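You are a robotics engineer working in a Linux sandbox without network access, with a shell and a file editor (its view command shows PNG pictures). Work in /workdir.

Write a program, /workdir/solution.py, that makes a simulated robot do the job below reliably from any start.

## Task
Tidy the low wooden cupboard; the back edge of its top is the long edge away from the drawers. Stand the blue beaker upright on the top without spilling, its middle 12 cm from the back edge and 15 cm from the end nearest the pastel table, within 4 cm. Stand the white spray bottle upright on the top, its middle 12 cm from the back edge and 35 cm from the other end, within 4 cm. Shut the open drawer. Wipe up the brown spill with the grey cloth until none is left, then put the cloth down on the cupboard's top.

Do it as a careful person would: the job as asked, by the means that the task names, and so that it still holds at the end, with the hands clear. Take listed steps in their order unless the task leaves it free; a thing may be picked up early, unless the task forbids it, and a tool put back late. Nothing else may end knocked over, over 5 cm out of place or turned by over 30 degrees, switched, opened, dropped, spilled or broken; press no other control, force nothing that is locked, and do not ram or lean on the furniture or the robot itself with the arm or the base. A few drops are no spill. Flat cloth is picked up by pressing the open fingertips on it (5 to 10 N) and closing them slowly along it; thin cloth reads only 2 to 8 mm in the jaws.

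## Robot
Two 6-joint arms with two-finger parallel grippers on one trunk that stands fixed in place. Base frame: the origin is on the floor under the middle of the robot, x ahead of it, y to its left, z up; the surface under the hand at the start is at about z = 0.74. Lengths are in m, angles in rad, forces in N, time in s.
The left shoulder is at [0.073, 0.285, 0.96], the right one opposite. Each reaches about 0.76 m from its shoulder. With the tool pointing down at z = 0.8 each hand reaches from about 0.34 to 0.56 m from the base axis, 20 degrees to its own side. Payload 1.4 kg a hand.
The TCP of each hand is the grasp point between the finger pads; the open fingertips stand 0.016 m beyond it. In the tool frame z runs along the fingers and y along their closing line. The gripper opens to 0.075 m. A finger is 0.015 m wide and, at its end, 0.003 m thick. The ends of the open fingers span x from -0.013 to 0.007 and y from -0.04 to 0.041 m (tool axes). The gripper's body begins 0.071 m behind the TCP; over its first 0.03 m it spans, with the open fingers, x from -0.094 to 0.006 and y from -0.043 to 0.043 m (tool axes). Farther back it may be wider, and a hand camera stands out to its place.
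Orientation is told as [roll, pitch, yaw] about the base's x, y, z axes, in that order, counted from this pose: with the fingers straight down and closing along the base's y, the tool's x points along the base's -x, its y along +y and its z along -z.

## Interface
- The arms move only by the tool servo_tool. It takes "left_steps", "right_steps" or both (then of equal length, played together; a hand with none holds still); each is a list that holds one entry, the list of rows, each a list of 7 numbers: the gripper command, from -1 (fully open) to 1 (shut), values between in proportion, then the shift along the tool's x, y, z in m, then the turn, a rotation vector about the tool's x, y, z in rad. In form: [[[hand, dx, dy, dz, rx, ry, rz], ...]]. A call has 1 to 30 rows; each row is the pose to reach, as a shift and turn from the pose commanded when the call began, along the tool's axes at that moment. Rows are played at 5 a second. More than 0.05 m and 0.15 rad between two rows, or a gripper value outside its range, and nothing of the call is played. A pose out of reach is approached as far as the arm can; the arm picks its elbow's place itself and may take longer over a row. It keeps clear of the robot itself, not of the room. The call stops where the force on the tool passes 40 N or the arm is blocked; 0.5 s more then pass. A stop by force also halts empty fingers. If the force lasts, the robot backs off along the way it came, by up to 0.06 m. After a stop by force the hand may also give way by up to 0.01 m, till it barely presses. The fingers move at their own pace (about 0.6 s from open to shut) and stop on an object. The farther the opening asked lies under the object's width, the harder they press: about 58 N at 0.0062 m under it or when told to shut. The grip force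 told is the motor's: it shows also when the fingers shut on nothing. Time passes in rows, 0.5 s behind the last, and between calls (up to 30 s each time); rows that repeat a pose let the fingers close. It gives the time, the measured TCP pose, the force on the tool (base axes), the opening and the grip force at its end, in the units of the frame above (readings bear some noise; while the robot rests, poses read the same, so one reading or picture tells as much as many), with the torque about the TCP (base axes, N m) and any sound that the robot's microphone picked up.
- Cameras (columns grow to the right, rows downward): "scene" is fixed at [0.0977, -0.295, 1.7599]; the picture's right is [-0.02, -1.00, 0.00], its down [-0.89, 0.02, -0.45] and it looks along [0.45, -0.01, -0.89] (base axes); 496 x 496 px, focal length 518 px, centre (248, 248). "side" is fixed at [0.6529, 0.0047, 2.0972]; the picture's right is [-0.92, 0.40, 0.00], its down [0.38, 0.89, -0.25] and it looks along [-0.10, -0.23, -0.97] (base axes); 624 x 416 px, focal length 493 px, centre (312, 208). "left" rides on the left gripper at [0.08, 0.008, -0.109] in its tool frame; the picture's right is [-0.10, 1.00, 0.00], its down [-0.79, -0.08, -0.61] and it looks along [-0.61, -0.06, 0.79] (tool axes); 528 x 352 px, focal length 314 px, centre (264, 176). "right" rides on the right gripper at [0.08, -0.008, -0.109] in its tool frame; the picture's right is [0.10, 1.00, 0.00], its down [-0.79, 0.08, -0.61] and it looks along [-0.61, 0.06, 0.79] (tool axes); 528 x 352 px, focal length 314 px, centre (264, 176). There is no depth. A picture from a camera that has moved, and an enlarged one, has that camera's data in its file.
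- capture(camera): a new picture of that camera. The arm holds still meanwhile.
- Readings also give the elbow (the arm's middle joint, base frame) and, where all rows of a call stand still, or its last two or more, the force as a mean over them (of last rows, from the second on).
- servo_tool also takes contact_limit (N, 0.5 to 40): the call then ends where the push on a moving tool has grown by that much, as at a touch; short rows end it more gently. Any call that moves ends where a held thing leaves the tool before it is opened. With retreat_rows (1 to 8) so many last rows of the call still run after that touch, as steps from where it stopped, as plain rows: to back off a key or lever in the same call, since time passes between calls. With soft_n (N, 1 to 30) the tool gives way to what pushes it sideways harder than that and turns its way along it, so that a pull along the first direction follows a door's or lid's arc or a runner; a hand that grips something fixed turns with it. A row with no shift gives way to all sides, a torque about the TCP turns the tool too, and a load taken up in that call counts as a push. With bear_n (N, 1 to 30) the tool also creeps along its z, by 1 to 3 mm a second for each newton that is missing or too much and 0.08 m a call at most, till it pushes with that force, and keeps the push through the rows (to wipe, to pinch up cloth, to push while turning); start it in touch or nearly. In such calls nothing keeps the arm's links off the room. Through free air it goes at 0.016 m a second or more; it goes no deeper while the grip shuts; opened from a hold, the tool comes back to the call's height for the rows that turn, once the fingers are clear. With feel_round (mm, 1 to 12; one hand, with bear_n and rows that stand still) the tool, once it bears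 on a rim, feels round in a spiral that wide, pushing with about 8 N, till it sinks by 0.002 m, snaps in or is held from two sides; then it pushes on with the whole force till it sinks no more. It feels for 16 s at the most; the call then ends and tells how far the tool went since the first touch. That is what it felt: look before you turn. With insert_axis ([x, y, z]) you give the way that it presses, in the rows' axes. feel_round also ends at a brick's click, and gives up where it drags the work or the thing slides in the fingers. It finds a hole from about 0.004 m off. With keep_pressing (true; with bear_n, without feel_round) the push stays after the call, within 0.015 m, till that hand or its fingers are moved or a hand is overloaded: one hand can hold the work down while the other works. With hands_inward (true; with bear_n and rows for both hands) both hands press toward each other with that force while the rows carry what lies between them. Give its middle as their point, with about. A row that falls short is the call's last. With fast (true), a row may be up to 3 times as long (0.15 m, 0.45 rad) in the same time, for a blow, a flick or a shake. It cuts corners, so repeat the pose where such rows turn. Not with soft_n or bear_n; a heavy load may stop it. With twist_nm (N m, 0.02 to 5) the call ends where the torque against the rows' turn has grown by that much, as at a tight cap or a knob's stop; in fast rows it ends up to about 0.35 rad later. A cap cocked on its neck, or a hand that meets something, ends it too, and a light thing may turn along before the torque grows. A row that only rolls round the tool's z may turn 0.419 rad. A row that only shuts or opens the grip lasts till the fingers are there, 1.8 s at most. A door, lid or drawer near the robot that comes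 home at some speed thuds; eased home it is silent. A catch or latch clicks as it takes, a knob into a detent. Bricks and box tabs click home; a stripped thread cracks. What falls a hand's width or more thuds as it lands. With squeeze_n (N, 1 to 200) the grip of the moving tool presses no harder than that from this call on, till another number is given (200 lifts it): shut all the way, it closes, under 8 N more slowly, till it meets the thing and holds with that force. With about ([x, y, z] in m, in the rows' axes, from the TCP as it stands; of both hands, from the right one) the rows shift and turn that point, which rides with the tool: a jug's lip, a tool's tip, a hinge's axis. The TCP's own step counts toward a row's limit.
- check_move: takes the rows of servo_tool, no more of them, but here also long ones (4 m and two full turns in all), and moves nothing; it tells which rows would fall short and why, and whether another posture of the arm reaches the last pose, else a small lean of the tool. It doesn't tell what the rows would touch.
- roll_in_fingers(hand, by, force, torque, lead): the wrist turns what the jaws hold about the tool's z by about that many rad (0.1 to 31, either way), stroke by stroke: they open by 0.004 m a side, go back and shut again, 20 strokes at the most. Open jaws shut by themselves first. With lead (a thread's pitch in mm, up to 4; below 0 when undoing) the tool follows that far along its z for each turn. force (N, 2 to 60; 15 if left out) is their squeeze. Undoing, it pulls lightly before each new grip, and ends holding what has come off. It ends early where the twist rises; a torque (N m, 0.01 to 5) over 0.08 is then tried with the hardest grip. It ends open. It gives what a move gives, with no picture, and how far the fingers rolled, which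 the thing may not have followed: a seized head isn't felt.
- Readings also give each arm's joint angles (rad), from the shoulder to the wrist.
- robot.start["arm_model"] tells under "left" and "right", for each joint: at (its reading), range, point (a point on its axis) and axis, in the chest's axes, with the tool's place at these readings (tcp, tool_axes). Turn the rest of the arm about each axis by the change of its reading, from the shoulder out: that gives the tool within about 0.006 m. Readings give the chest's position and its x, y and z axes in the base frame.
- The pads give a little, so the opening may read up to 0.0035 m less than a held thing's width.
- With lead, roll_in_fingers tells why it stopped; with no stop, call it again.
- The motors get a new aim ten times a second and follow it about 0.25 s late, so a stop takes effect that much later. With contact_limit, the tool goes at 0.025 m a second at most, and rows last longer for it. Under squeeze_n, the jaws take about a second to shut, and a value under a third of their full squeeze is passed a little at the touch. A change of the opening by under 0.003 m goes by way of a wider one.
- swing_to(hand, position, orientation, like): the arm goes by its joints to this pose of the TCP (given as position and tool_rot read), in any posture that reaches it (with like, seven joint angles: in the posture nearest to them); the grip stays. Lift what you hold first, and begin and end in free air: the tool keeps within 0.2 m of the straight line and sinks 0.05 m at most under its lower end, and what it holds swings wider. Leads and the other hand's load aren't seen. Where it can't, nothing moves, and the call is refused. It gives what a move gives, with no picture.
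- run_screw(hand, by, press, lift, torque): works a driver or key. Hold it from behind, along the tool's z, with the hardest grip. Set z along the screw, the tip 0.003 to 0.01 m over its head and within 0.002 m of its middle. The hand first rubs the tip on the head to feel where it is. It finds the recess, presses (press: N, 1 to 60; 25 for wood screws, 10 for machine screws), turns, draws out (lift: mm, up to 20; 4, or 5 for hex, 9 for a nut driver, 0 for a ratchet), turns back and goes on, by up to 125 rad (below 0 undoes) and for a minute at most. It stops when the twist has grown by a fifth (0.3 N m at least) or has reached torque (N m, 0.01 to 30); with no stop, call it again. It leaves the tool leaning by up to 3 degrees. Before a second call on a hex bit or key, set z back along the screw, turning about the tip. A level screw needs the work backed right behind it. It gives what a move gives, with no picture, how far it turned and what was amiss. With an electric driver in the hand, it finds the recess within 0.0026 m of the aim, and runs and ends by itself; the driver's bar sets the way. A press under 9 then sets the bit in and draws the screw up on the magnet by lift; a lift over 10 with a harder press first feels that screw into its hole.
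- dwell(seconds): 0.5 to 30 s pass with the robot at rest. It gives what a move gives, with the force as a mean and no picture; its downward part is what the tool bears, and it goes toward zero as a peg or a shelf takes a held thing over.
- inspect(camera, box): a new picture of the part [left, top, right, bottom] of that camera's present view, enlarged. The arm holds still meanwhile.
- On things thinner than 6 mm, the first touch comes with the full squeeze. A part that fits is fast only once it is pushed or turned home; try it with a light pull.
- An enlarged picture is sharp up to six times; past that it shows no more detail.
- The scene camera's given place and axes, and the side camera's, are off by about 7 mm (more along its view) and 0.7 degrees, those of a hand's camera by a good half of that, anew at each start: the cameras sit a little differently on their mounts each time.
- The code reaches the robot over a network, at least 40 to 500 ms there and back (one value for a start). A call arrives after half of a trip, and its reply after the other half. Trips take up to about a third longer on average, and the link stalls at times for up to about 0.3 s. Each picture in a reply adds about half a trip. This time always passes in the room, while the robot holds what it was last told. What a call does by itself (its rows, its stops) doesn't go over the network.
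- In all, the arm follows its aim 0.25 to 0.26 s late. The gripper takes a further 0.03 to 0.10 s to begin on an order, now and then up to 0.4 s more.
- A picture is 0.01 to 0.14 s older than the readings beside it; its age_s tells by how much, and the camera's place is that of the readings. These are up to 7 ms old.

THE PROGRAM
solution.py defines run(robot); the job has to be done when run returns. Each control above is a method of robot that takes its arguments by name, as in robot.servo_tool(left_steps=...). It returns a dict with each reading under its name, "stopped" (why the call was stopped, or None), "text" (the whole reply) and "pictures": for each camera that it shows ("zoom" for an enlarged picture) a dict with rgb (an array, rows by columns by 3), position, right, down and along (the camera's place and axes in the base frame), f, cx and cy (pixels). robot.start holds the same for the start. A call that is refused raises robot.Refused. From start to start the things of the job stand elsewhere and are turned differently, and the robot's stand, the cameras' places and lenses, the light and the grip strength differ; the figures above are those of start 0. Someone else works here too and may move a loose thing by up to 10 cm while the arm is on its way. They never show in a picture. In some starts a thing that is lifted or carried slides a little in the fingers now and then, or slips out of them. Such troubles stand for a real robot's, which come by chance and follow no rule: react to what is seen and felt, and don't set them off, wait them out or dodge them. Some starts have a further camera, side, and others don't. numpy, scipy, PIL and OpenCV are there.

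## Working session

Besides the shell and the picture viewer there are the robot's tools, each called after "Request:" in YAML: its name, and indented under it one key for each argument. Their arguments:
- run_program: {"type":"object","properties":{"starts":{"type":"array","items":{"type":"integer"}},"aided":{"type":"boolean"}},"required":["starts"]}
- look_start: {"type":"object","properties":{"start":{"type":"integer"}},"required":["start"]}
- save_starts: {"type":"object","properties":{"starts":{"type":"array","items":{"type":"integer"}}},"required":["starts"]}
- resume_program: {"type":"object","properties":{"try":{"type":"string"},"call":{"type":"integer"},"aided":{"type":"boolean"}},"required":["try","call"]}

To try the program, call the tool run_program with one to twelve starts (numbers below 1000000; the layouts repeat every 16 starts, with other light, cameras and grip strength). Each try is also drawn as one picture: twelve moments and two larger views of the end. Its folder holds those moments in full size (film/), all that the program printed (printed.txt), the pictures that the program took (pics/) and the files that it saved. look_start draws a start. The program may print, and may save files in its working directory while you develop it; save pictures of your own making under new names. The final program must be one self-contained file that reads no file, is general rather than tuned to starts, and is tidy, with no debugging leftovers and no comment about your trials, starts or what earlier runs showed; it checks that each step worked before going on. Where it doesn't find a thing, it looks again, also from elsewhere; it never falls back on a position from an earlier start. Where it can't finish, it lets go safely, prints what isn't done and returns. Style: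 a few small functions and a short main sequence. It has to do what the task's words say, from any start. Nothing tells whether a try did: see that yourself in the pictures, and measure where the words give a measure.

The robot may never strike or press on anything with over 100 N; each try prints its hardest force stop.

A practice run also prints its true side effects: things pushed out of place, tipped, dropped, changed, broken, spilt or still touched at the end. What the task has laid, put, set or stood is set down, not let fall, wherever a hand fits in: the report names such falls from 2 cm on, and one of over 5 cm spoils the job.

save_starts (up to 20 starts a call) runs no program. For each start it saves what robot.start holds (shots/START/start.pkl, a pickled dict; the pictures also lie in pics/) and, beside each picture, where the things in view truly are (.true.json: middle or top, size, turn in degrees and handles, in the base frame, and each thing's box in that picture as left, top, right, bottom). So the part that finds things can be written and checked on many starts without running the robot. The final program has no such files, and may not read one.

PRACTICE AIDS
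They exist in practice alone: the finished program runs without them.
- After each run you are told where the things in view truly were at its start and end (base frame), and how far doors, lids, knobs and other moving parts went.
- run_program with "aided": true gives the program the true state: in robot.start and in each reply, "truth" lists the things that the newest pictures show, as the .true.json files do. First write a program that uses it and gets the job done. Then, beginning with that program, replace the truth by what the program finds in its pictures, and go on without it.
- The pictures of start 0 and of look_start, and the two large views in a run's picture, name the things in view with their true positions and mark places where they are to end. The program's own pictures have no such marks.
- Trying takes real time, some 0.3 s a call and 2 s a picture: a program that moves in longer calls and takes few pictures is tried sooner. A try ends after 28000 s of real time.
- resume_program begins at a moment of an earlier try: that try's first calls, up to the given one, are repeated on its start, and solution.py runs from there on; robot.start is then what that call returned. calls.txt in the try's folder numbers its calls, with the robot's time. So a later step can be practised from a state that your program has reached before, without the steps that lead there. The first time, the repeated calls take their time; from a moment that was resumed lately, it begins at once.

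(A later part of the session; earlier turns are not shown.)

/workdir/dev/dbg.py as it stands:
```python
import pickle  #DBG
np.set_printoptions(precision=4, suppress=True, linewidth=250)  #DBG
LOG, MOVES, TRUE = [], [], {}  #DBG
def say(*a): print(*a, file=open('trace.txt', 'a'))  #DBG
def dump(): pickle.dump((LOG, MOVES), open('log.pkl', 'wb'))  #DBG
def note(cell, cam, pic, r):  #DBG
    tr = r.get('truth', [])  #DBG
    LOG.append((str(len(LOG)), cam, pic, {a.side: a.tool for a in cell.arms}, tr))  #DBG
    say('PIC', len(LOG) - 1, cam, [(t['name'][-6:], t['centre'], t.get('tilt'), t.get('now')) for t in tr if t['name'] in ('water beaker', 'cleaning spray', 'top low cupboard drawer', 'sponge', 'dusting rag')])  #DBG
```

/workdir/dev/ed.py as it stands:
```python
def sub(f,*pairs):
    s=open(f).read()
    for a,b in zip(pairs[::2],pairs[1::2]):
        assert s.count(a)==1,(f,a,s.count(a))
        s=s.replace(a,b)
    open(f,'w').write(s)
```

```bash
cd /workdir/dev; cat p5_steps.py; cat build.sh; cat t_plan.py
```

```text
# ---------------------------------------------------------------- standing the beaker and the bottle

def rim_pinch(frame, yaw, tilt, wall, _):
    """Tool poses that pinch the beaker's left or right wall at the rim, and how good they are."""
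    depth = np.minimum(0.024, 0.05 / np.tan(tilt))
    tip = np.column_stack([np.minimum(0.031 * tilt - 0.018, 0.011), np.copysign(0.043, wall), 0.13 - depth, np.ones(len(yaw))])
    tips = (pose(frame[:3, 3], yaw) @ tip[..., None])[:, :3, 0]
    return tip_at(tips, yaw, tilt), -0.02 * (tilt - 0.45) ** 2


def shoulder_grip(frame, yaw, tilt, depth, height):
    """Level tool poses that grip the bottle under its head, and how good they are: its flat sides hold best."""
    turn = yaw - bearing(frame[:3, 0])
    long, wide = (np.interp(height, BODY[:, 0], BODY[:, k]) for k in (1, 2))
    half = np.hypot(long * np.sin(turn), wide * np.cos(turn))
    tangent = np.abs((long ** 2 - wide ** 2) * np.sin(turn) * np.cos(turn)) / half
    tools = tip_at(frame[:3, 3] + depth[:, None] * heading(yaw) + height[:, None] * UP, yaw, tilt)
    x, y, z = (place(np.linalg.inv(tools) @ frame, np.vstack([TRIGGER, HEEL])) - TIP).transpose(2, 0, 1)
    head = np.max([half[:, None] - np.abs(y), z, (1.05 * z - x - 0.015) / 1.45], 0).min(1)
    margins = np.minimum([OPEN / 2 - half, depth - tangent, head], 0.014)
    return tools, 2 * margins.min(0) + margins.mean(0) - 0.03 * np.sin(turn) ** 2 - 0.1 * (tilt - 1.62) ** 2


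# low and high bound what poses takes after the yaw; far, near and away are the hand's stand-offs (up, back).
Grasp = namedtuple('Grasp', 'poses low high height weight gaps release tapers far near away goal')
GRASPS = {'beaker': Grasp(rim_pinch, low=(0.1, -1, 0), high=(1.35, 1, 0), height=0.12, weight=4.5,
                          gaps=(0.0015, 0.027), release=OPEN, tapers=False,
                          far=(0, 0.13), near=(0.025, 0.04), away=(0.07, 0), goal=(END - 0.15, BACK - 0.12, 0)),
          'bottle': Grasp(shoulder_grip, low=(1.45, 0.006, 0.135), high=(1.8, 0.02, 0.166), height=0.16, weight=10.0,
                          gaps=(0.022, 0.062), release=0.024, tapers=True,
                          far=(0, 0.135), near=(0, 0.075), away=(0, 0.07), goal=(0.35 - END, BACK - 0.12, 0))}
Carry = namedtuple('Carry', 'value arm choice way')
LIFT = 0.025


def backed(tools, up, back):
    return shifted(tools, up * UP - back * tools[..., :3, 2])


def detour(cell, name, shift):
    """The shift half way along a carry that keeps a thing clear of the others."""
    for bow in (0, 0.04, -0.04, 0.08, -0.08):
        half = shift / 2 + bow * cell.top[:3, 1]
        line = cell.things[name][:3, 3] + np.vstack([np.linspace(0 * half, half, 8), np.linspace(half, shift, 8)])
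        if clearance(np.column_stack([line + LIFT * UP, np.full(16, 0.055)]), cell.boxes(name)) > 0:
            return half
    return shift / 2


def plan_carry(arm, name, frame, like=None):
    """The best way to look at a thing, take it, carry it to its goal and leave it."""
    cell, grasp, side, start = arm.cell, GRASPS[name], arm.side, frame[:3, 3]
    shift = place(cell.top, grasp.goal) - cell.things[name][:3, 3]
    half, obstacles = detour(cell, name, shift), arm.obstacles(name)
    first, last = bearing(start - SHOULDER[side]), bearing(start + shift - SHOULDER[side])
    axis = start - arm.offset / 2             # the thing truly stands between where scene and hand show it

    def ways(p):
        take, quality = grasp.poses(frame, first + p[:, 0], *p[:, 3:].T)
        turn, short = last + p[:, 1] - first - p[:, 0], p[:, 2:3] * heading(last)
        over, leave = (pose(axis + by - part * short, part * turn) @ shifted(take, -axis) for by, part in ((half, 0.5), (shift, 1)))
        way = [backed(take, *grasp.far), backed(take, *grasp.near), take,
               *shifted(np.array([take, over, leave]), LIFT * UP), leave, backed(leave, *grasp.away)]
        return np.stack(way, 1), quality

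    def value(p):
        way, quality = ways(p)
        postures = inverse(side, way[:, 3:6])
        loaded = slack(postures + give(side, postures, (grasp.weight + 1) * UP)).reshape(len(p), -1).min(1)
        elbow = postures[:, 2].reshape(len(p), -1).min(1)
        return (np.minimum(way_room(side, way, OPEN, obstacles), 0.03) + quality - 0.3 * np.maximum(0.03 - loaded, 0)
                - 0.15 * np.maximum(0.85 - elbow, 0) ** 2 - 0.01 * (p[:, :2] ** 2).sum(1) - 20 * p[:, 2] ** 2)

    low, high = np.array([(-0.9, -0.9, 0, *grasp.low), (0.9, 0.9, 0.015, *grasp.high)])
    if like is not None:
        low, high = np.clip([like - 0.2 * (high - low), like + 0.2 * (high - low)], low, high)
    worth, choice = best(value, low, high, cell.rng, 250, 10)
    way = ways(choice[None])[0]  #DBG
    say('plan', name, side, round(worth, 4), choice, 'turn', round(np.degrees(first + choice[0] - bearing(frame[:3, 0])) % 360), 'room', way_room(side, way, OPEN, obstacles), 'elbow', inverse(side, way)[:, 2].round(2))  #DBG
    return Carry(worth, arm, choice, ways(choice[None])[0][0])


def feasible(*plans):
    plan = max(plans, key=lambda each: each.value)
    if plan.value < -0.3:
        raise Trouble('out of reach')
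    return plan


def approach(cell, name):
    """Bring the better hand close to a thing, till its camera shows it where expected; the plan from there on."""
    plan = feasible(*(plan_carry(arm, name, shifted(cell.things[name], arm.offset)) for arm in cell.arms))
    arm = plan.arm
    arm.travel(inverse(arm.side, plan.way[0])[0])
    for look in range(4):
        expected, far = shifted(cell.things[name], arm.offset), plan.way[0]
        frame = sight(arm, name, 0.025 if look else 0.055)
        plan = feasible(plan_carry(arm, name, frame, plan.choice))
        if look and apart(frame, expected) < 0.015:
            return plan
        arm.move(far, plan.way[0])
        arm.settle(plan.way[1])
    raise Trouble(f'the {name} does not stay put')


def check_hold(arm, name, least, most):
    if not least < arm.reading('finger_gap') < most:
        raise Trouble(f'the {name} is not in the fingers')


def carry(arm, name, way):
    """Lift, carry and set down in one call. What tapers is first lifted on the spot, to let it settle in the fingers."""
    grasp = GRASPS[name]
    bear, rest = grasp.weight * UP, 0 * UP
    check_hold(arm, name, *grasp.gaps)
    if grasp.tapers:
        arm.stroke(way[0], (way[1], bear, 8), (way[0], rest, 8))
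        check_hold(arm, name, *grasp.gaps)
        way = shifted(way, max((arm.tool - way[0])[2, 3], 0) * UP)
    arm.stroke(way[0], (way[1], bear, 6), (way[2], bear, 8), (way[3], bear, 8), (way[4], rest, 8))


def stand(cell, name):
    """Carry a thing low over the top to its goal."""
    plan = approach(cell, name)
    arm, grasp = plan.arm, GRASPS[name]
    arm.settle(plan.way[1])
    arm.settle(plan.way[2], step=0.012)
    cell.picture(arm.side)  #DBG
    held = np.linalg.inv(arm.tool) @ cell.things[name]
    try:
        arm.grip(0)
        carry(arm, name, plan.way[2:])
        cell.picture(arm.side)  #DBG
    finally:
        cell.things[name] = arm.tool @ held
        arm.relax()
        arm.grip(min(arm.reading('finger_gap') + grasp.release, OPEN))
        arm.move(backed(arm.tool, *grasp.away), step=0.012)


def stands(cell, name, within):
    frame = find(cell, name, partial(spot, cell, name))
    say('OFF', name, local(cell.top, frame[:3, 3]) - GRASPS[name].goal)  #DBG
    return apart(frame, cell.top @ pose(GRASPS[name].goal)) < within


# ---------------------------------------------------------------- shutting the drawer

Push = namedtuple('Push', 'value arm way')


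def plan_push(arm):
    """The best way for the shut fingers to push the drawer's front home."""
    cell, side, inward = arm.cell, arm.side, arm.cell.top[:3, 1]
    top = shifted(cell.top, arm.offset / 2 - 0.007 * cell.pushes * UP)
    gaps = cell.drawer * np.array([1, 1, 0.5, 0]) + [0.06, 0, 0, 0]

    def ways(p):
        tools = []
        for gap in gaps:
            yaw, tilt, roll = (p[:, 5:] + gap / gaps[0] * (p[:, 2:5] - p[:, 5:])).T
            tip = place(top, np.column_stack([p[:, 0], np.full(len(p), FRONT - gap), p[:, 1] - TOP]))
            tool = tool_pose(tip, bearing(inward) + yaw, tilt, roll)
            tools.append(shifted(tool, -TIP[2] * tool[:, :3, 2]))
        return np.stack(tools, 1)

    def value(p):
        way = ways(p)
        room = np.min([way_room(side, way[:, k:k + 1], 0, TRUNK + furniture(top, min(gap, cell.drawer)), fingers=False)
                       for k, gap in enumerate(gaps)], 0)
        postures = inverse(side, way[:, 1:])
        loaded = postures + give(side, postures, 22 * inward)
        bend = np.linalg.norm(forward(side, loaded)[0][:, :3, 2] - way[:, 1:, :3, 2].reshape(-1, 3), axis=1)
        flaws = (0.1 * np.maximum(0.8 - postures[:, 2], 0) ** 2 + 0.2 * np.maximum(-slack(loaded), 0)
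                 + 0.2 * np.maximum(0.1 - slack(postures), 0) + 0.3 * np.maximum(bend - 0.3, 0)
                 + 0.03 * ramp(hardness(side, postures, inward), 400, 1500))
        return (np.minimum(room, 0.03) - flaws.reshape(len(p), -1).max(1) - 0.15 * (p[:, 1] - 0.44)
                - 0.01 * ((p[:, 2:5] - p[:, 5:]) ** 2).sum(1))

    worth, choice = best(value, (-0.36, 0.42, *(-1.2, 0.3, -2.5) * 2), (0.36, 0.46, *(1.2, 1.5, 2.5) * 2), cell.rng, 400, 12)
    q = inverse(side, ways(choice[None])); say('plan push', side, round(worth, 4), choice, 'hard', hardness(side, q, inward).round(), 'elbow', q[:, 2].round(2), 'slack', slack(q).round(2), 'bend', np.linalg.norm(forward(side, q + give(side, q, 22 * inward))[0][:, :3, 2] - forward(side, q)[0][:, :3, 2], axis=1).round(2), 'room', [way_room(side, ways(choice[None])[:, k:k + 1], 0, TRUNK + furniture(top, min(gap, cell.drawer)), fingers=False).round(3)[0].item() for k, gap in enumerate(gaps)])  #DBG
    return Push(worth, arm, ways(choice[None])[0])


def shut_drawer(cell):
    plan = feasible(*map(plan_push, cell.arms))
    arm, inward = plan.arm, cell.top[:3, 1]
    arm.travel(inverse(arm.side, plan.way[0])[0], 0)
    arm.settle(plan.way[0])
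    cell.pushes += 1
    cell.latched = arm.press(through(*plan.way, shifted(plan.way[-1], 0.04 * inward)), inward, 28)
    arm.relax()
    arm.move(*[tool for tool in plan.way[:0:-1] if (arm.tool - tool)[:3, 3] @ inward > 0.01], plan.way[0])


def drawer_is_shut(cell):
    if cell.pushes:
        cell.drawer = drawer_gap(cell.picture('scene'), cell.top) or (0 if cell.latched else 0.02)
    else:
        cell.drawer = find(cell, 'open drawer', drawer_gap)
    return not cell.drawer


# ---------------------------------------------------------------- wiping

Wipe = namedtuple('Wipe', 'value arm pinch rest rub')


def see_cloth(cell, picture, top):
    """How far each point of FLAT lies inside the cloth, if the picture shows it."""
    depth = cloth_depth(open_view(cell, picture, top))
    say('cloth', depth.max(), FLAT[np.unravel_index(depth.argmax(), depth.shape)])  #DBG
    if depth.max() > 0.025:
        return depth


def see_spill(cell, picture, top):
    """Which points of FLAT the spill covers, if the picture shows it."""
    count, labels, sizes, _ = cv2.connectedComponentsWithStats(np.uint8(puddle(open_view(cell, picture, top))))
    if count > 1:
        return labels == 1 + sizes[1:, cv2.CC_STAT_AREA].argmax()


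def plan_wipe(arm, middle, radius, corners):
    """The best tool poses to pinch the cloth near its middle, to put it back, and to rub between the corners."""
    cell, side, obstacles = arm.cell, arm.side, arm.obstacles()
    spots, corners = (place(cell.top, points) + arm.offset for points in ([middle, cell.cloth_place], corners))

    def ways(p):
        holds = [tip_at(at + p[:, :1] * heading(p[:, 1]), bearing(at - SHOULDER[side]) + p[:, 2], p[:, 3]) for at in spots]
        rubs = [tip_at(corner, bearing(corners.mean(0) - SHOULDER[side]) + p[:, 4], p[:, 5]) for corner in corners]
        return np.stack(holds + rubs, 1)

    def value(p):
        way = ways(p)
        room = way_room(side, np.concatenate([shifted(way[:, :2], 0.07 * UP), shifted(way, 0.02 * UP)], 1), OPEN, obstacles)
        postures = inverse(side, way)
        flaws = (0.05 * np.maximum(0.9 - postures[:, 2], 0) ** 2
                 + 0.3 * np.maximum(0.03 - slack(postures + give(side, postures, -9 * UP)), 0))
        return (np.minimum(room, 0.015) - flaws.reshape(len(p), -1).max(1)
                - 0.01 * ((p[:, 2:] - (0, 0.15, 0, 0.15)) ** 2).sum(1) - p[:, 0] ** 2)

    worth, choice = best(value, (0, -4, -1, 0, -1, 0), (max(radius - 0.055, 0), 4, 1, 1.1, 1, 1), cell.rng, 250)
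    say('plan wipe', side, round(worth, 4), choice)  #DBG
    return Wipe(worth, arm, *ways(choice[None])[0, :3])


def touch_down(arm, tool, force):
    """Go down onto the top near this pose and press on it; the pose reached."""
    arm.settle(shifted(tool, 0.035 * UP), 0.006)
    arm.press(between(shifted(tool, 0.035 * UP), shifted(tool, -0.05 * UP)), -UP, force)
    return shifted(tool, (arm.tool - tool)[2, 3] * UP)


def pinch_cloth(arm, tool):
    """Press the open fingertips on the cloth and close them slowly along it; the pose in which they did."""
    tool = touch_down(arm, tool, 3)
    arm.stroke(tool, (tool, -8 * UP, 4), (tool, -8 * UP, 22), (tool, 0 * UP, 3), force=-4 * UP,
               gaps=np.interp(np.arange(29), (6, 22), (OPEN, 0)))
    arm.grip(0)
    return tool


def raster(corners):
    """Points that zigzag over the rectangle of these corners, first one way and then the other."""
    points = []
    for first, second, third, fourth in (corners, corners[[2, 1, 0, 3]]):
        lanes = int(np.linalg.norm(fourth - first) / 0.03) + 2
        for lane, ends in enumerate(zip(np.linspace(first, fourth, lanes), np.linspace(second, third, lanes))):
            points += ends[::-1] if lane % 2 else ends
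    return np.array(points)


def reach_cloth(cell, corners):
    """Bring the better hand over the cloth; the plan from there on."""
    depth = find(cell, 'cloth', partial(see_cloth, cell))
    middle = FLAT[depth > 0.9 * depth.max()].mean(0)
    if cell.cloth_place is None:
        away = middle - corners.mean(0)
        cell.cloth_place = np.clip(corners.mean(0) + away * max(0.26 / np.linalg.norm(away), 1),
                                   (0.15 - END, FRONT + 0.14, 0), (END - 0.15, BACK - 0.14, 0))
    plan = feasible(*(plan_wipe(arm, middle, depth.max(), corners) for arm in cell.arms))
    plan.arm.travel(inverse(plan.arm.side, shifted(plan.pinch, 0.07 * UP))[0])
    picture = cell.picture('scene')
    bare = sample(picture, colours(picture)['wood'], place(cell.top, FLAT[depth > 0.02])[:, None][::4]) > 0.7
    say('bare', bare.mean())  #DBG
    if bare.mean() > 0.1:
        raise Trouble('the cloth has been moved')
    return plan


def wipe(cell):
    """Rub the cloth over all that is left of the spill, and put it back."""
    (left, front, _), (right, back, _) = cell.stains.min(0) - 0.02, cell.stains.max(0) + 0.02
    corners = np.array([(left, front, 0), (right, front, 0), (right, back, 0), (left, back, 0)])
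    plan = reach_cloth(cell, corners)
    arm, high = plan.arm, 0.05 * UP
    try:
        level = (pinch_cloth(arm, plan.pinch) - plan.pinch)[2, 3] * UP
        check_hold(arm, 'cloth', 0.0015, OPEN)
        arm.move(shifted(arm.tool, high), shifted(plan.rub, level + high))
        rub = touch_down(arm, shifted(plan.rub, level), 0)
        for point in raster(corners)[1:]:
            check_hold(arm, 'cloth', 0.0015, OPEN)
            arm.rub(shifted(rub, cell.top[:3, :3] @ (point - corners[0])), 5)
        arm.move(shifted(arm.tool, high), shifted(plan.rest, level + high))
        arm.settle(shifted(plan.rest, level + 0.012 * UP), 0.006, 0.01)
    finally:
        arm.relax()
        arm.grip(OPEN)
        arm.move(shifted(arm.tool, 0.07 * UP))


def is_clean(cell):
    """Whether bare wood shows where the spill was, and the cloth lies on the top."""
    if cell.spill is None:
        cell.spill = find(cell, 'spill', partial(see_spill, cell))
        cell.stains = FLAT[cell.spill]
        return False
    view = flat_view(close_up(cell, place(cell.top, FLAT[grown(cell.spill, 0.09)])), cell.top, [])
    cell.stains = FLAT[stains(view) & grown(cell.spill, 0.015) | (cloth_depth(view) > 0) & cell.spill]
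    say('stains', len(cell.stains), cell.stains.mean(0) if len(cell.stains) else '')  #DBG
    return not len(cell.stains) and find(cell, 'cloth', partial(see_cloth, cell)).any()


# ---------------------------------------------------------------- the job

def placing(name, within):
    return f'stand the {name} at its place', partial(stands, name=name, within=within), partial(stand, name=name)


# A step is (title, check, action); at the end the standing things are checked once more.
STEPS = (placing('beaker', 0.027), placing('bottle', 0.027),
         ('shut the drawer', drawer_is_shut, shut_drawer),
         ('wipe up the spill and put the cloth down', is_clean, wipe),
         placing('beaker', 0.035), placing('bottle', 0.035))


def achieve(cell, check, action=None, tries=6):
    """Act until a look with both arms out of the way shows the step done."""
    for left in range(tries, -1, -1):
        try:
            park(cell)
            if check(cell):
                return True
            if left:
                spot_all(cell, cell.picture('scene'))
                action(cell)
        except (Trouble, cell.robot.Refused) as trouble:
            print('Trouble:', trouble)
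            say('TROUBLE', trouble)  #DBG
        finally:  #DBG
            dump()  #DBG
    return False


def run(robot):
    cell = Cell(robot)
    survey(cell, robot.start['pictures']['scene'])
    if not achieve(cell, sees_cupboard, tries=0):
        print('Not done: the whole job')
        return
    done = {}
    for title, check, action in STEPS:
        say('STEP', title)  #DBG
        done[title] = achieve(cell, check, action)
    for title in done:
        print('Done:' if done[title] else 'Not done:', title)
cd /workdir/dev
cat p1_model.py p2_arm.py p3_see.py p4_look.py p5_steps.py > full.py
if [ "$1" = final ]; then grep -v '#DBG' full.py | cat -s > /dev/null; python - <<'PY'
import re
s=''.join(l for l in open('full.py') if '#DBG' not in l)
s=re.sub(r'\n{4,}','\n\n\n',s)
open('../solution.py','w').write(s)
PY
else cat full.py dbg.py $1 > ../solution.py; fi
import sys,time,os
exec(open('full.py').read()); exec(open('dbg.py').read())
from truth import truth
from util import load
src=open('vis.py').read(); exec(src[src.index('np.set_print'):])
say=lambda *a:print('  ',*a) if (a[0].startswith('plan') and not any(isinstance(x,float) and x<-0.3 for x in a)) else None
class R: pass
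what=sys.argv[1]
for i in map(int,sys.argv[2:]):
    r=R(); r.start=dict(load(i)); T=truth(i)
    for side,g in (('left',-1),('right',1)):
        q=FOLDED; r.start[side+'_joint angles']=[-1.2,q[1],0,q[2],q[3],np.pi/2,0]
    cell=Cell(r); cell.top=topof(T); cell.things=true_frames(T); cell.drawer=0.1; print(i); t=time.time()
    for n in GRASPS:
        if n in what: [plan_carry(a,n,cell.things[n]) for a in cell.arms]
        cell.things[n]=shifted(cell.things[n],place(cell.top,GRASPS[n].goal)-cell.things[n][:3,3])
    if 'push' in what: [plan_push(a) for a in cell.arms]
    if 'wipe' in what: [plan_wipe(a,np.array([-.278,-.085,0]),0.11,np.array([(-.08,-.185,0),(.045,-.185,0),(.045,-.075,0),(-.08,-.075,0)])) for a in cell.arms]
    print('   t',round(time.time()-t,1))
```

```bash
cd /workdir/dev; export OMP_NUM_THREADS=1; python - <<'E'
from ed import sub
sub('p5_steps.py', "(-0.36, 0.42, *(-1.2, 0.3, -2.5) * 2), (0.36, 0.46, *(1.2, 1.5, 2.5) * 2)", "(-0.36, 0.42, *(-1.2, 0.3, -1.6) * 2), (0.36, 0.46, *(1.2, 1.5, 1.6) * 2)")
E
bash build.sh; timeout 560 python t_plan.py push 0 1 2 3 4 5 6 7 8 9 10 11 12 13 14 15
```

```text
0
   plan push left -0.0546 [-0.249  0.46  -0.612  1.165  0.78  -0.655  0.997  0.844] hard [1217. 1340. 1583. 1915.] elbow [1.57 1.4  1.19 0.87] slack [0.07 0.11 0.1  0.03] bend [0.23 0.3  0.35 0.39] room [0.032, 0.033, 0.032, 0.021]
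   plan push right 0.0025 [-0.101  0.46   0.189  0.396 -1.104  0.131  0.809 -1.387] hard [245. 338. 440. 555.] elbow [1.12 1.14 1.12 1.07] slack [0.29 0.27 0.22 0.16] bend [0.39 0.36 0.32 0.28] room [0.028, 0.03, 0.032, 0.025]
   t 5.5
1
   plan push left 0.0179 [ 0.13   0.46  -0.156  0.525  1.384 -0.046  0.886  1.511] hard [355. 469. 570. 658.] elbow [1.22 1.2  1.15 1.06] slack [0.29 0.24 0.19 0.12] bend [0.36 0.32 0.28 0.24] room [0.03, 0.035, 0.034, 0.03]
   plan push right -0.1344 [ 0.244  0.46  -0.427  0.836  1.259 -0.401  0.782  1.326] hard [ 1700.  2916.  5274. 11553.] elbow [1.67 1.43 1.16 0.72] slack [0.18 0.19 0.14 0.  ] bend [0.6  0.61 0.61 0.61] room [0.037, 0.038, 0.032, 0.012]
   t 6.0
2
   plan push left -0.0553 [-0.139  0.46  -0.841  0.745  0.542 -0.706  1.008  0.859] hard [ 893. 1109. 1363. 1739.] elbow [1.62 1.41 1.18 0.85] slack [0.26 0.28 0.17 0.02] bend [0.48 0.44 0.41 0.38] room [0.066, 0.029, 0.03, 0.02]
   plan push right -0.0139 [ 0.115  0.42  -0.266  0.396 -1.6   -0.121  0.769 -1.598] hard [294. 402. 537. 732.] elbow [1.31 1.28 1.26 1.24] slack [0.21 0.17 0.13 0.08] bend [0.39 0.35 0.31 0.27] room [0.0, 0.001, 0.007, -0.002]
   t 5.6
3
   plan push left -0.0553 [-0.139  0.46  -0.841  0.745  0.542 -0.706  1.008  0.859] hard [ 893. 1109. 1363. 1739.] elbow [1.62 1.41 1.18 0.85] slack [0.26 0.28 0.17 0.02] bend [0.48 0.44 0.41 0.38] room [0.066, 0.029, 0.03, 0.02]
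   plan push right -0.0139 [ 0.115  0.42  -0.266  0.396 -1.6   -0.121  0.769 -1.598] hard [294. 402. 537. 732.] elbow [1.31 1.28 1.26 1.24] slack [0.21 0.17 0.13 0.08] bend [0.39 0.35 0.31 0.27] room [0.0, 0.001, 0.007, -0.002]
   t 6.2
4
   plan push left -0.1708 [ 0.188  0.46  -0.376  0.843  0.493 -0.486  0.986  0.823] hard [1696. 2315. 3149. 4681.] elbow [1.72 1.48 1.22 0.84] slack [0.26 0.22 0.14 0.  ] bend [0.58 0.56 0.53 0.49] room [-0.046, -0.049, -0.057, -0.058]
   plan push right 0.0159 [-0.151  0.46   0.816  1.053 -0.025  0.452  1.14  -0.354] hard [225. 320. 401. 477.] elbow [0.96 1.02 1.04 1.02] slack [0.12 0.12 0.11 0.1 ] bend [0.34 0.31 0.29 0.27] room [0.024, 0.026, 0.03, 0.025]
   t 5.3
5
   plan push left -0.1708 [ 0.188  0.46  -0.376  0.843  0.493 -0.486  0.986  0.823] hard [1696. 2315. 3149. 4681.] elbow [1.72 1.48 1.22 0.84] slack [0.26 0.22 0.14 0.  ] bend [0.58 0.56 0.53 0.49] room [-0.046, -0.049, -0.057, -0.058]
   plan push right 0.0159 [-0.151  0.46   0.816  1.053 -0.025  0.452  1.14  -0.354] hard [225. 320. 401. 477.] elbow [0.96 1.02 1.04 1.02] slack [0.12 0.12 0.11 0.1 ] bend [0.34 0.31 0.29 0.27] room [0.024, 0.026, 0.03, 0.025]
   t 5.8
6
   plan push left -0.1708 [ 0.188  0.46  -0.376  0.843  0.493 -0.486  0.986  0.823] hard [1696. 2315. 3149. 4681.] elbow [1.72 1.48 1.22 0.84] slack [0.26 0.22 0.14 0.  ] bend [0.58 0.56 0.53 0.49] room [-0.046, -0.049, -0.057, -0.058]
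   plan push right 0.0159 [-0.151  0.46   0.816  1.053 -0.025  0.452  1.14  -0.354] hard [225. 320. 401. 477.] elbow [0.96 1.02 1.04 1.02] slack [0.12 0.12 0.11 0.1 ] bend [0.34 0.31 0.29 0.27] room [0.024, 0.026, 0.03, 0.025]
   t 5.5
7
   plan push left 0.0179 [ 0.13   0.46  -0.156  0.525  1.384 -0.046  0.886  1.511] hard [355. 469. 570. 658.] elbow [1.22 1.2  1.15 1.06] slack [0.29 0.24 0.19 0.12] bend [0.36 0.32 0.28 0.24] room [0.03, 0.035, 0.034, 0.03]
   plan push right -0.1344 [ 0.244  0.46  -0.427  0.836  1.259 -0.401  0.782  1.326] hard [ 1700.  2916.  5274. 11553.] elbow [1.67 1.43 1.16 0.72] slack [0.18 0.19 0.14 0.  ] bend [0.6  0.61 0.61 0.61] room [0.037, 0.038, 0.032, 0.012]
   t 5.3
8
   plan push left -0.1331 [-0.141  0.46   0.349  0.911 -1.182  0.359  0.814 -1.227] hard [ 1505.  2652.  5090. 12400.] elbow [1.65 1.43 1.17 0.74] slack [0.12 0.15 0.12 0.  ] bend [0.58 0.6  0.6  0.6 ] room [0.03, 0.034, 0.03, 0.012]
   plan push right 0.0029 [-0.095  0.458  0.473  0.473 -1.418  0.144  0.745 -1.398] hard [325. 399. 452. 487.] elbow [1.05 1.02 0.93 0.75] slack [0.24 0.2  0.15 0.06] bend [0.37 0.34 0.31 0.29] room [0.021, 0.032, 0.03, 0.02]
   t 5.3
9
   plan push left 0.0177 [ 0.127  0.458 -0.125  0.489  1.46  -0.036  0.88   1.523] hard [346. 460. 565. 660.] elbow [1.22 1.2  1.15 1.06] slack [0.29 0.24 0.19 0.12] bend [0.36 0.32 0.28 0.24] room [0.031, 0.036, 0.033, 0.029]
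   plan push right -0.1326 [ 0.248  0.46  -0.42   0.829  1.481 -0.393  0.754  1.51 ] hard [ 1595.  2786.  5210. 11911.] elbow [1.66 1.43 1.16 0.73] slack [0.15 0.17 0.13 0.  ] bend [0.59 0.6  0.61 0.61] room [0.034, 0.036, 0.031, 0.013]
   t 5.1
10
   plan push left -0.1281 [-0.242  0.46  -0.38   0.688  1.385 -0.369  0.77   1.332] hard [1973. 3033. 4823. 9558.] elbow [1.68 1.42 1.14 0.7 ] slack [0.19 0.24 0.16 0.  ] bend [0.63 0.62 0.61 0.59] room [0.049, 0.038, 0.035, 0.014]
   plan push right 0.0177 [-0.138  0.459  0.14   0.486 -1.414  0.103  0.892 -1.424] hard [330. 447. 561. 670.] elbow [1.17 1.17 1.15 1.1 ] slack [0.28 0.24 0.19 0.13] bend [0.36 0.32 0.29 0.25] room [0.03, 0.037, 0.035, 0.03]
   t 5.3
11
   plan push left -0.1281 [-0.242  0.46  -0.38   0.688  1.385 -0.369  0.77   1.332] hard [1973. 3033. 4823. 9558.] elbow [1.68 1.42 1.14 0.7 ] slack [0.19 0.24 0.16 0.  ] bend [0.63 0.62 0.61 0.59] room [0.049, 0.038, 0.035, 0.014]
   plan push right 0.0177 [-0.138  0.459  0.14   0.486 -1.414  0.103  0.892 -1.424] hard [330. 447. 561. 670.] elbow [1.17 1.17 1.15 1.1 ] slack [0.28 0.24 0.19 0.13] bend [0.36 0.32 0.29 0.25] room [0.03, 0.037, 0.035, 0.03]
   t 5.4
12
   plan push left -0.1281 [-0.242  0.46  -0.38   0.688  1.385 -0.369  0.77   1.332] hard [1973. 3033. 4823. 9558.] elbow [1.68 1.42 1.14 0.7 ] slack [0.19 0.24 0.16 0.  ] bend [0.63 0.62 0.61 0.59] room [0.049, 0.038, 0.035, 0.014]
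   plan push right 0.0177 [-0.138  0.459  0.14   0.486 -1.414  0.103  0.892 -1.424] hard [330. 447. 561. 670.] elbow [1.17 1.17 1.15 1.1 ] slack [0.28 0.24 0.19 0.13] bend [0.36 0.32 0.29 0.25] room [0.03, 0.037, 0.035, 0.03]
   t 4.8
13
   plan push left -0.1708 [ 0.188  0.46  -0.376  0.843  0.493 -0.486  0.986  0.823] hard [1696. 2315. 3149. 4681.] elbow [1.72 1.48 1.22 0.84] slack [0.26 0.22 0.14 0.  ] bend [0.58 0.56 0.53 0.49] room [-0.046, -0.049, -0.057, -0.058]
   plan push right 0.0159 [-0.151  0.46   0.816  1.053 -0.025  0.452  1.14  -0.354] hard [225. 320. 401. 477.] elbow [0.96 1.02 1.04 1.02] slack [0.12 0.12 0.11 0.1 ] bend [0.34 0.31 0.29 0.27] room [0.024, 0.026, 0.03, 0.025]
   t 5.5
14
   plan push left -0.1708 [ 0.188  0.46  -0.376  0.843  0.493 -0.486  0.986  0.823] hard [1696. 2315. 3149. 4681.] elbow [1.72 1.48 1.22 0.84] slack [0.26 0.22 0.14 0.  ] bend [0.58 0.56 0.53 0.49] room [-0.046, -0.049, -0.057, -0.058]
   plan push right 0.0159 [-0.151  0.46   0.816  1.053 -0.025  0.452  1.14  -0.354] hard [225. 320. 401. 477.] elbow [0.96 1.02 1.04 1.02] slack [0.12 0.12 0.11 0.1 ] bend [0.34 0.31 0.29 0.27] room [0.024, 0.026, 0.03, 0.025]
   t 5.4
15
   plan push left -0.1708 [ 0.188  0.46  -0.376  0.843  0.493 -0.486  0.986  0.823] hard [1696. 2315. 3149. 4681.] elbow [1.72 1.48 1.22 0.84] slack [0.26 0.22 0.14 0.  ] bend [0.58 0.56 0.53 0.49] room [-0.046, -0.049, -0.057, -0.058]
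   plan push right 0.0159 [-0.151  0.46   0.816  1.053 -0.025  0.452  1.14  -0.354] hard [225. 320. 401. 477.] elbow [0.96 1.02 1.04 1.02] slack [0.12 0.12 0.11 0.1 ] bend [0.34 0.31 0.29 0.27] room [0.024, 0.026, 0.03, 0.025]
   t 5.5
```

```bash
cd /workdir; grep -h "plan push" runs/03[12]*/trace.txt 2>/dev/null | head -60; ls; ls runs | tail -20
```

```text
plan push left -0.0202 [-0.229   0.46   -0.2679  0.7199  1.2123 -0.3052  0.7695  1.1837] hard [1862. 2879. 4340. 7281.] elbow [1.71 1.46 1.21 0.84] slack [0.26 0.24 0.18 0.06]
plan push right 0.0196 [-0.1742  0.4555  0.3018  0.5452 -1.1129  0.2127  0.924  -1.2168] hard [322. 441. 542. 630.] elbow [1.12 1.14 1.12 1.06] slack [0.28 0.25 0.2  0.14]
plan push left -0.0172 [-0.2288  0.46   -0.3428  0.7657  1.0886 -0.3212  0.7738  1.1354] hard [1775. 2763. 4183. 6794.] elbow [1.73 1.49 1.24 0.88] slack [0.25 0.24 0.19 0.08]
plan push right 0.018 [-0.1566  0.4592  0.3668  0.5621 -1.1702  0.1593  0.8907 -1.3223] hard [364. 481. 568. 635.] elbow [1.24 1.22 1.17 1.07] slack [0.3  0.25 0.2  0.13]
plan push left -0.0928 [ 0.2262  0.46   -0.3941  0.8175  0.6956 -0.3272  0.7656  0.8196] hard [1775. 2651. 3656. 4465.] elbow [1.72 1.48 1.2  0.77] slack [0.26 0.25 0.2  0.06]
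plan push right 0.0205 [-0.1403  0.4543  0.8518  0.859  -0.7329  0.432   0.9568 -0.8625] hard [221. 304. 376. 440.] elbow [0.85 0.94 0.97 0.96] slack [0.1  0.12 0.12 0.1 ]
plan push left -0.0102 [-0.1521  0.4599 -0.2926  0.8396  1.0639 -0.3336  0.8248  1.1147] hard [1445. 2155. 3392. 6038.] elbow [1.79 1.58 1.34 0.99] slack [0.19 0.21 0.19 0.1 ]
plan push right 0.0061 [-0.1356  0.4573  0.8769  0.6939 -0.1251  0.5861  0.8953 -0.7517] hard [258. 397. 511. 593.] elbow [1.11 1.11 1.05 0.92] slack [0.25 0.23 0.18 0.1 ]
plan push left -0.0834 [ 0.2082  0.4596 -0.1892  0.8211  0.5262 -0.2293  0.7941  0.6179] hard [1775. 2662. 3601. 4466.] elbow [1.73 1.49 1.23 0.86] slack [0.26 0.25 0.21 0.09]
plan push right 0.0227 [-0.1502  0.4589  0.7726  0.805  -0.6142  0.4774  1.0409 -0.7911] hard [207. 294. 377. 463.] elbow [0.84 0.96 1.   0.99] slack [0.13 0.15 0.13 0.1 ]
plan push left -0.083 [ 0.2071  0.46   -0.8402  0.9445  0.9031 -0.3305  0.7421  0.9134] hard [1217. 1955. 3214. 4076.] elbow [1.58 1.44 1.23 0.85] slack [0.09 0.22 0.2  0.1 ]
plan push right 0.0219 [-0.1564  0.4544  0.7665  0.8574 -0.5374  0.4465  0.9931 -0.8583] hard [216. 300. 377. 454.] elbow [0.84 0.94 0.98 0.97] slack [0.12 0.14 0.13 0.11]
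plan push left 0.0164 [ 0.1413  0.4576 -0.3197  0.4865  1.2258 -0.1295  0.8699  1.3704] hard [342. 464. 573. 659.] elbow [1.25 1.24 1.19 1.08] slack [0.29 0.25 0.19 0.11]
plan push right -0.0248 [ 0.2414  0.46   -0.3747  0.719   1.1792 -0.3474  0.7683  1.1419] hard [1804. 2724. 4155. 6972.] elbow [1.73 1.48 1.2  0.79] slack [0.26 0.25 0.18 0.04]
plan push left 0.0187 [ 0.163   0.4562 -0.4098  0.5313  1.2712 -0.207   0.9109  1.3109] hard [358. 479. 577. 648.] elbow [1.2  1.21 1.16 1.06] slack [0.29 0.25 0.2  0.12]
plan push right -0.0384 [ 0.2373  0.4598  0.3459  0.7103 -1.274   0.3535  0.7632 -1.2587] hard [1937. 2977. 4646. 8228.] elbow [1.69 1.43 1.15 0.7 ] slack [0.27 0.24 0.17 0.  ]
plan push left 0.0194 [ 0.1642  0.4555 -0.3496  0.5969  1.2364 -0.1452  0.8974  1.3593] hard [396. 509. 580. 633.] elbow [1.25 1.22 1.16 1.06] slack [0.3  0.25 0.2  0.13]
plan push right -0.0281 [ 0.2455  0.46    0.3182  0.6967 -1.1086  0.3259  0.7592 -1.1242] hard [2086. 3100. 4319. 6396.] elbow [1.64 1.37 1.12 0.74] slack [0.29 0.24 0.17 0.03]
plan push left -0.0039 [-0.1873  0.46   -0.1425  0.8254  1.0805 -0.2534  0.9258  1.1609] hard [1296. 1792. 2457. 3695.] elbow [1.84 1.64 1.45 1.2 ] slack [0.18 0.19 0.16 0.1 ]
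plan push right -0.003 [ 0.1563  0.4524 -0.8179  0.3721 -2.2533 -0.3627  0.6956 -2.5   ] hard [284. 378. 523. 784.] elbow [1.45 1.38 1.36 1.38] slack [0.29 0.23 0.18 0.14]
plan push left -0.1077 [ 0.2041  0.46   -0.4212  0.8031  0.8558 -0.3246  0.7465  1.0227] hard [1841. 2826. 4090. 5219.] elbow [1.7  1.46 1.16 0.69] slack [0.25 0.25 0.19 0.02]
plan push right 0.0201 [-0.1382  0.4585  0.7429  0.6655 -0.7474  0.4454  0.9892 -0.8513] hard [201. 292. 391. 499.] elbow [0.88 1.01 1.06 1.05] slack [0.15 0.16 0.14 0.1 ]
plan push left 0.0175 [ 0.1543  0.46   -0.3394  0.5505  1.2206 -0.1587  0.908   1.3458] hard [379. 508. 609. 685.] elbow [1.28 1.27 1.22 1.13] slack [0.3  0.26 0.21 0.13]
plan push right -0.0219 [ 0.2516  0.46    0.2755  0.7509 -1.2108  0.3463  0.7637 -1.198 ] hard [1819. 2886. 4415. 7029.] elbow [1.71 1.46 1.2  0.82] slack [0.24 0.23 0.18 0.06]
plan push left -0.0184 [-0.1524  0.46   -0.2904  0.7764  1.2906 -0.2875  0.7652  1.2706] hard [1662. 2665. 4302. 7587.] elbow [1.73 1.5  1.24 0.87] slack [0.21 0.22 0.18 0.07]
plan push right 0.016 [-0.1244  0.4564  0.6549  0.6465 -0.783   0.3441  0.879  -1.0687] hard [345. 449. 521. 567.] elbow [1.15 1.13 1.06 0.92] slack [0.27 0.24 0.18 0.1 ]
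plan push left -0.022 [-0.2372  0.46   -0.2593  0.8185  1.1596 -0.3265  0.7875  1.1204] hard [1664. 2754. 4529. 7576.] elbow [1.71 1.48 1.22 0.82] slack [0.2  0.21 0.17 0.05]
plan push right 0.0198 [-0.1671  0.459   0.3413  0.5563 -1.2394  0.1462  0.9048 -1.3374] hard [345. 451. 537. 604.] elbow [1.19 1.18 1.13 1.03] slack [0.3  0.27 0.21 0.14]
plan push left -1.1148 [-0.177   0.46    0.3424  0.7628 -1.2959  0.3512  0.7713 -1.3799] hard [ 1954.  3223.  5690. 13396.] elbow [1.66 1.4  1.11 0.6 ] slack [ 0.23  0.21  0.14 -0.05]
plan push right 0.0179 [-0.1395  0.4578  0.3542  0.5368 -1.1989  0.1502  0.8866 -1.3405] hard [354. 470. 566. 638.] elbow [1.22 1.21 1.15 1.04] slack [0.29 0.25 0.19 0.11]
plan push left -0.0864 [ 0.1943  0.4598  0.0483  0.8316 -0.1707  0.0935  0.8152 -0.16  ] hard [1738. 2580. 3499. 4262.] elbow [1.75 1.5  1.23 0.82] slack [0.26 0.26 0.21 0.08]
plan push right 0.0219 [-0.1414  0.4538  0.6609  0.5648 -0.9906  0.4263  0.9837 -0.9638] hard [193. 274. 370. 482.] elbow [0.77 0.95 1.01 1.01] slack [0.13 0.16 0.15 0.1 ]
plan push left -0.0807 [ 0.2058  0.46   -0.5195  0.9648  0.2864 -0.2255  0.8104  0.4229] hard [1420. 1992. 2981. 3898.] elbow [1.7  1.51 1.27 0.88] slack [0.22 0.23 0.21 0.1 ]
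plan push right 0.0197 [-0.1461  0.46    0.9259  0.7887 -0.571   0.5145  1.0025 -0.7802] hard [180. 263. 350. 435.] elbow [0.89 0.99 1.01 0.98] slack [0.15 0.16 0.14 0.1 ]
plan push left -0.1041 [ 0.2224  0.46   -0.3536  0.7489  0.9431 -0.2942  0.7665  0.9099] hard [1840. 2734. 3895. 5259.] elbow [1.72 1.47 1.18 0.71] slack [0.27 0.26 0.19 0.03]
plan push right 0.023 [-0.1383  0.4571  0.7354  0.7171 -0.7412  0.398   1.0078 -0.8962] hard [206. 292. 382. 474.] elbow [0.89 1.   1.02 0.98] slack [0.17 0.17 0.15 0.1 ]
plan push left -0.0863 [ 0.1916  0.4598 -0.8488  0.953   0.9624 -0.3743  0.7066  1.0433] hard [1215. 1962. 3202. 3709.] elbow [1.56 1.42 1.21 0.8 ] slack [0.03 0.22 0.19 0.08]
plan push right 0.0223 [-0.14    0.4585  0.5893  0.5439 -0.8756  0.3924  0.977  -0.9296] hard [184. 256. 343. 448.] elbow [0.74 0.91 0.97 0.97] slack [0.14 0.17 0.15 0.1 ]
plan push left -0.083 [ 0.2114  0.4599 -0.2763  0.7984  0.6318 -0.2674  0.7906  0.7261] hard [1712. 2531. 3541. 4764.] elbow [1.76 1.52 1.26 0.88] slack [0.27 0.26 0.21 0.09]
plan push right 0.0205 [-0.1366  0.4528  0.2579  0.3818 -0.5801  0.407   0.9797 -0.9162] hard [173. 214. 301. 446.] elbow [0.68 0.79 0.88 0.97] slack [0.14 0.15 0.14 0.11]
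dev
pics
runs
shots
solution.py
start0
031_start10
031_start11
031_start14
031_start2
031_start4
031_start6
031_start7
031_start9
032_start17
032_start19
032_start21
032_start23
032_start24
032_start26
032_start28
032_start29
032_start30
032_start31
032_start36
032_start6
```

```bash
cd /workdir/dev; export OMP_NUM_THREADS=1; python - <<'E'
from ed import sub
sub('p5_steps.py', "(-0.36, 0.42, *(-1.2, 0.3, -1.6) * 2), (0.36, 0.46, *(1.2, 1.5, 1.6) * 2)", "(-0.36, 0.42, *(-1.2, 0.3, -2.5) * 2), (0.36, 0.46, *(1.2, 1.5, 2.5) * 2)")
sub('p5_steps.py', "0.3 * np.maximum(bend - 0.3, 0)", "0.1 * np.maximum(bend - 0.3, 0)")
E
bash build.sh; timeout 560 python t_plan.py push 0 1 2 4 8 10; grep -H "plan push" ../runs/0[23]*_start{2,3,18,19,8,24,0,16}/trace.txt 2>/dev/null | cut -c1-230 | tail -40
```

```text
0
   plan push left -0.0291 [-0.252  0.46  -0.488  0.917  0.942 -0.434  0.912  0.963] hard [1434. 1831. 2476. 3752.] elbow [1.74 1.54 1.33 1.04] slack [0.2  0.2  0.17 0.09] bend [0.42 0.46 0.48 0.5 ] room [0.046, 0.037, 0.037, 0.025]
   plan push right 0.0146 [-0.117  0.459  0.435  0.367 -1.162  0.267  0.873 -1.225] hard [250. 368. 492. 612.] elbow [1.14 1.2  1.2  1.14] slack [0.3  0.28 0.24 0.16] bend [0.4  0.37 0.33 0.29] room [0.028, 0.033, 0.033, 0.027]
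   t 5.7
1
   plan push left 0.0181 [ 0.153  0.459 -0.178  0.479  1.29  -0.141  0.908  1.328] hard [310. 426. 541. 651.] elbow [1.12 1.13 1.11 1.06] slack [0.27 0.23 0.19 0.12] bend [0.36 0.33 0.29 0.26] room [0.031, 0.037, 0.034, 0.03]
   plan push right -0.0699 [ 0.235  0.46   0.461  0.905 -1.247  0.39   0.801 -1.181] hard [1582. 2693. 4902. 9285.] elbow [1.64 1.42 1.15 0.71] slack [0.15 0.17 0.13 0.  ] bend [0.52 0.56 0.58 0.59] room [0.034, 0.036, 0.032, 0.013]
   t 4.9
2
   plan push left -0.0288 [-0.149  0.46  -0.367  0.899  0.896 -0.451  0.92   0.924] hard [1428. 1912. 2555. 3556.] elbow [1.78 1.57 1.35 1.04] slack [0.19 0.2  0.17 0.1 ] bend [0.48 0.49 0.5  0.5 ] room [0.043, 0.038, 0.038, 0.025]
   plan push right 0.0003 [ 0.167  0.453 -0.878  0.302 -2.479 -0.552  0.727 -2.483] hard [287. 364. 468. 631.] elbow [1.58 1.45 1.34 1.24] slack [0.34 0.26 0.19 0.11] bend [0.39 0.34 0.3  0.27] room [0.014, 0.011, 0.014, 0.012]
   t 5.2
4
   plan push left -0.1149 [ 0.189  0.46  -0.712  0.947  0.927 -0.435  0.724  1.021] hard [1382. 2024. 2985. 3500.] elbow [1.62 1.45 1.21 0.82] slack [0.21 0.22 0.2  0.09] bend [0.41 0.51 0.57 0.62] room [-0.037, -0.045, -0.046, -0.046]
   plan push right 0.0191 [-0.152  0.46   0.771  0.877 -0.462  0.494  1.102 -0.678] hard [208. 298. 389. 486.] elbow [0.82 0.95 1.   1.02] slack [0.11 0.13 0.12 0.09] bend [0.4  0.35 0.32 0.29] room [0.029, 0.03, 0.031, 0.029]
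   t 5.7
8
   plan push left -0.0715 [-0.152  0.46   0.455  0.933 -0.934  0.339  0.787 -1.123] hard [1586. 2859. 5215. 8352.] elbow [1.65 1.43 1.16 0.7 ] slack [0.14 0.17 0.14 0.  ] bend [0.58 0.61 0.62 0.62] room [0.033, 0.037, 0.032, 0.015]
   plan push right 0.0134 [-0.115  0.46   0.526  0.521 -0.932  0.3    0.836 -1.144] hard [293. 397. 485. 557.] elbow [1.03 1.05 1.   0.89] slack [0.25 0.22 0.17 0.1 ] bend [0.39 0.36 0.33 0.3 ] room [0.028, 0.036, 0.033, 0.024]
   t 5.0
10
   plan push left -0.0699 [-0.241  0.46  -0.479  0.909  1.225 -0.369  0.778  1.251] hard [1597. 2707. 4938. 9005.] elbow [1.63 1.41 1.15 0.7 ] slack [0.15 0.17 0.14 0.  ] bend [0.51 0.55 0.58 0.6 ] room [0.035, 0.037, 0.032, 0.014]
   plan push right 0.0181 [-0.159  0.458  0.234  0.487 -1.257  0.149  0.889 -1.333] hard [315. 429. 537. 634.] elbow [1.12 1.13 1.1  1.04] slack [0.27 0.23 0.18 0.11] bend [0.37 0.33 0.3  0.26] room [0.03, 0.036, 0.033, 0.029]
   t 5.6
../runs/031_start2/trace.txt:plan push left -0.0102 [-0.1521  0.4599 -0.2926  0.8396  1.0639 -0.3336  0.8248  1.1147] hard [1445. 2155. 3392. 6038.] elbow [1.79 1.58 1.34 0.99] slack [0.19 0.21 0.19 0.1 ]
../runs/031_start2/trace.txt:plan push right 0.0061 [-0.1356  0.4573  0.8769  0.6939 -0.1251  0.5861  0.8953 -0.7517] hard [258. 397. 511. 593.] elbow [1.11 1.11 1.05 0.92] slack [0.25 0.23 0.18 0.1 ]
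../runs/032_start19/trace.txt:plan push left -0.0039 [-0.1873  0.46   -0.1425  0.8254  1.0805 -0.2534  0.9258  1.1609] hard [1296. 1792. 2457. 3695.] elbow [1.84 1.64 1.45 1.2 ] slack [0.18 0.19 0.16 0.1 ]
../runs/032_start19/trace.txt:plan push right -0.003 [ 0.1563  0.4524 -0.8179  0.3721 -2.2533 -0.3627  0.6956 -2.5   ] hard [284. 378. 523. 784.] elbow [1.45 1.38 1.36 1.38] slack [0.29 0.23 0.18 0.14]
../runs/032_start24/trace.txt:plan push left -0.0184 [-0.1524  0.46   -0.2904  0.7764  1.2906 -0.2875  0.7652  1.2706] hard [1662. 2665. 4302. 7587.] elbow [1.73 1.5  1.24 0.87] slack [0.21 0.22 0.18 0.07]
../runs/032_start24/trace.txt:plan push right 0.016 [-0.1244  0.4564  0.6549  0.6465 -0.783   0.3441  0.879  -1.0687] hard [345. 449. 521. 567.] elbow [1.15 1.13 1.06 0.92] slack [0.27 0.24 0.18 0.1 ]
../runs/030_start0/trace.txt:plan push left -0.0065 [-0.2031  0.46   -0.2026  0.63    1.2287 -0.2378  0.8747  1.2093] hard [1434. 2055. 2989. 5078.] elbow [1.85 1.65 1.43 1.15] slack [0.3  0.26 0.2  0.11]
../runs/030_start0/trace.txt:plan push right 0.0175 [-0.1252  0.4589  0.3355  0.399  -1.1228  0.2014  0.8752 -1.2801] hard [245. 347. 458. 571.] elbow [1.13 1.17 1.16 1.1 ] slack [0.32 0.3  0.25 0.18]
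```

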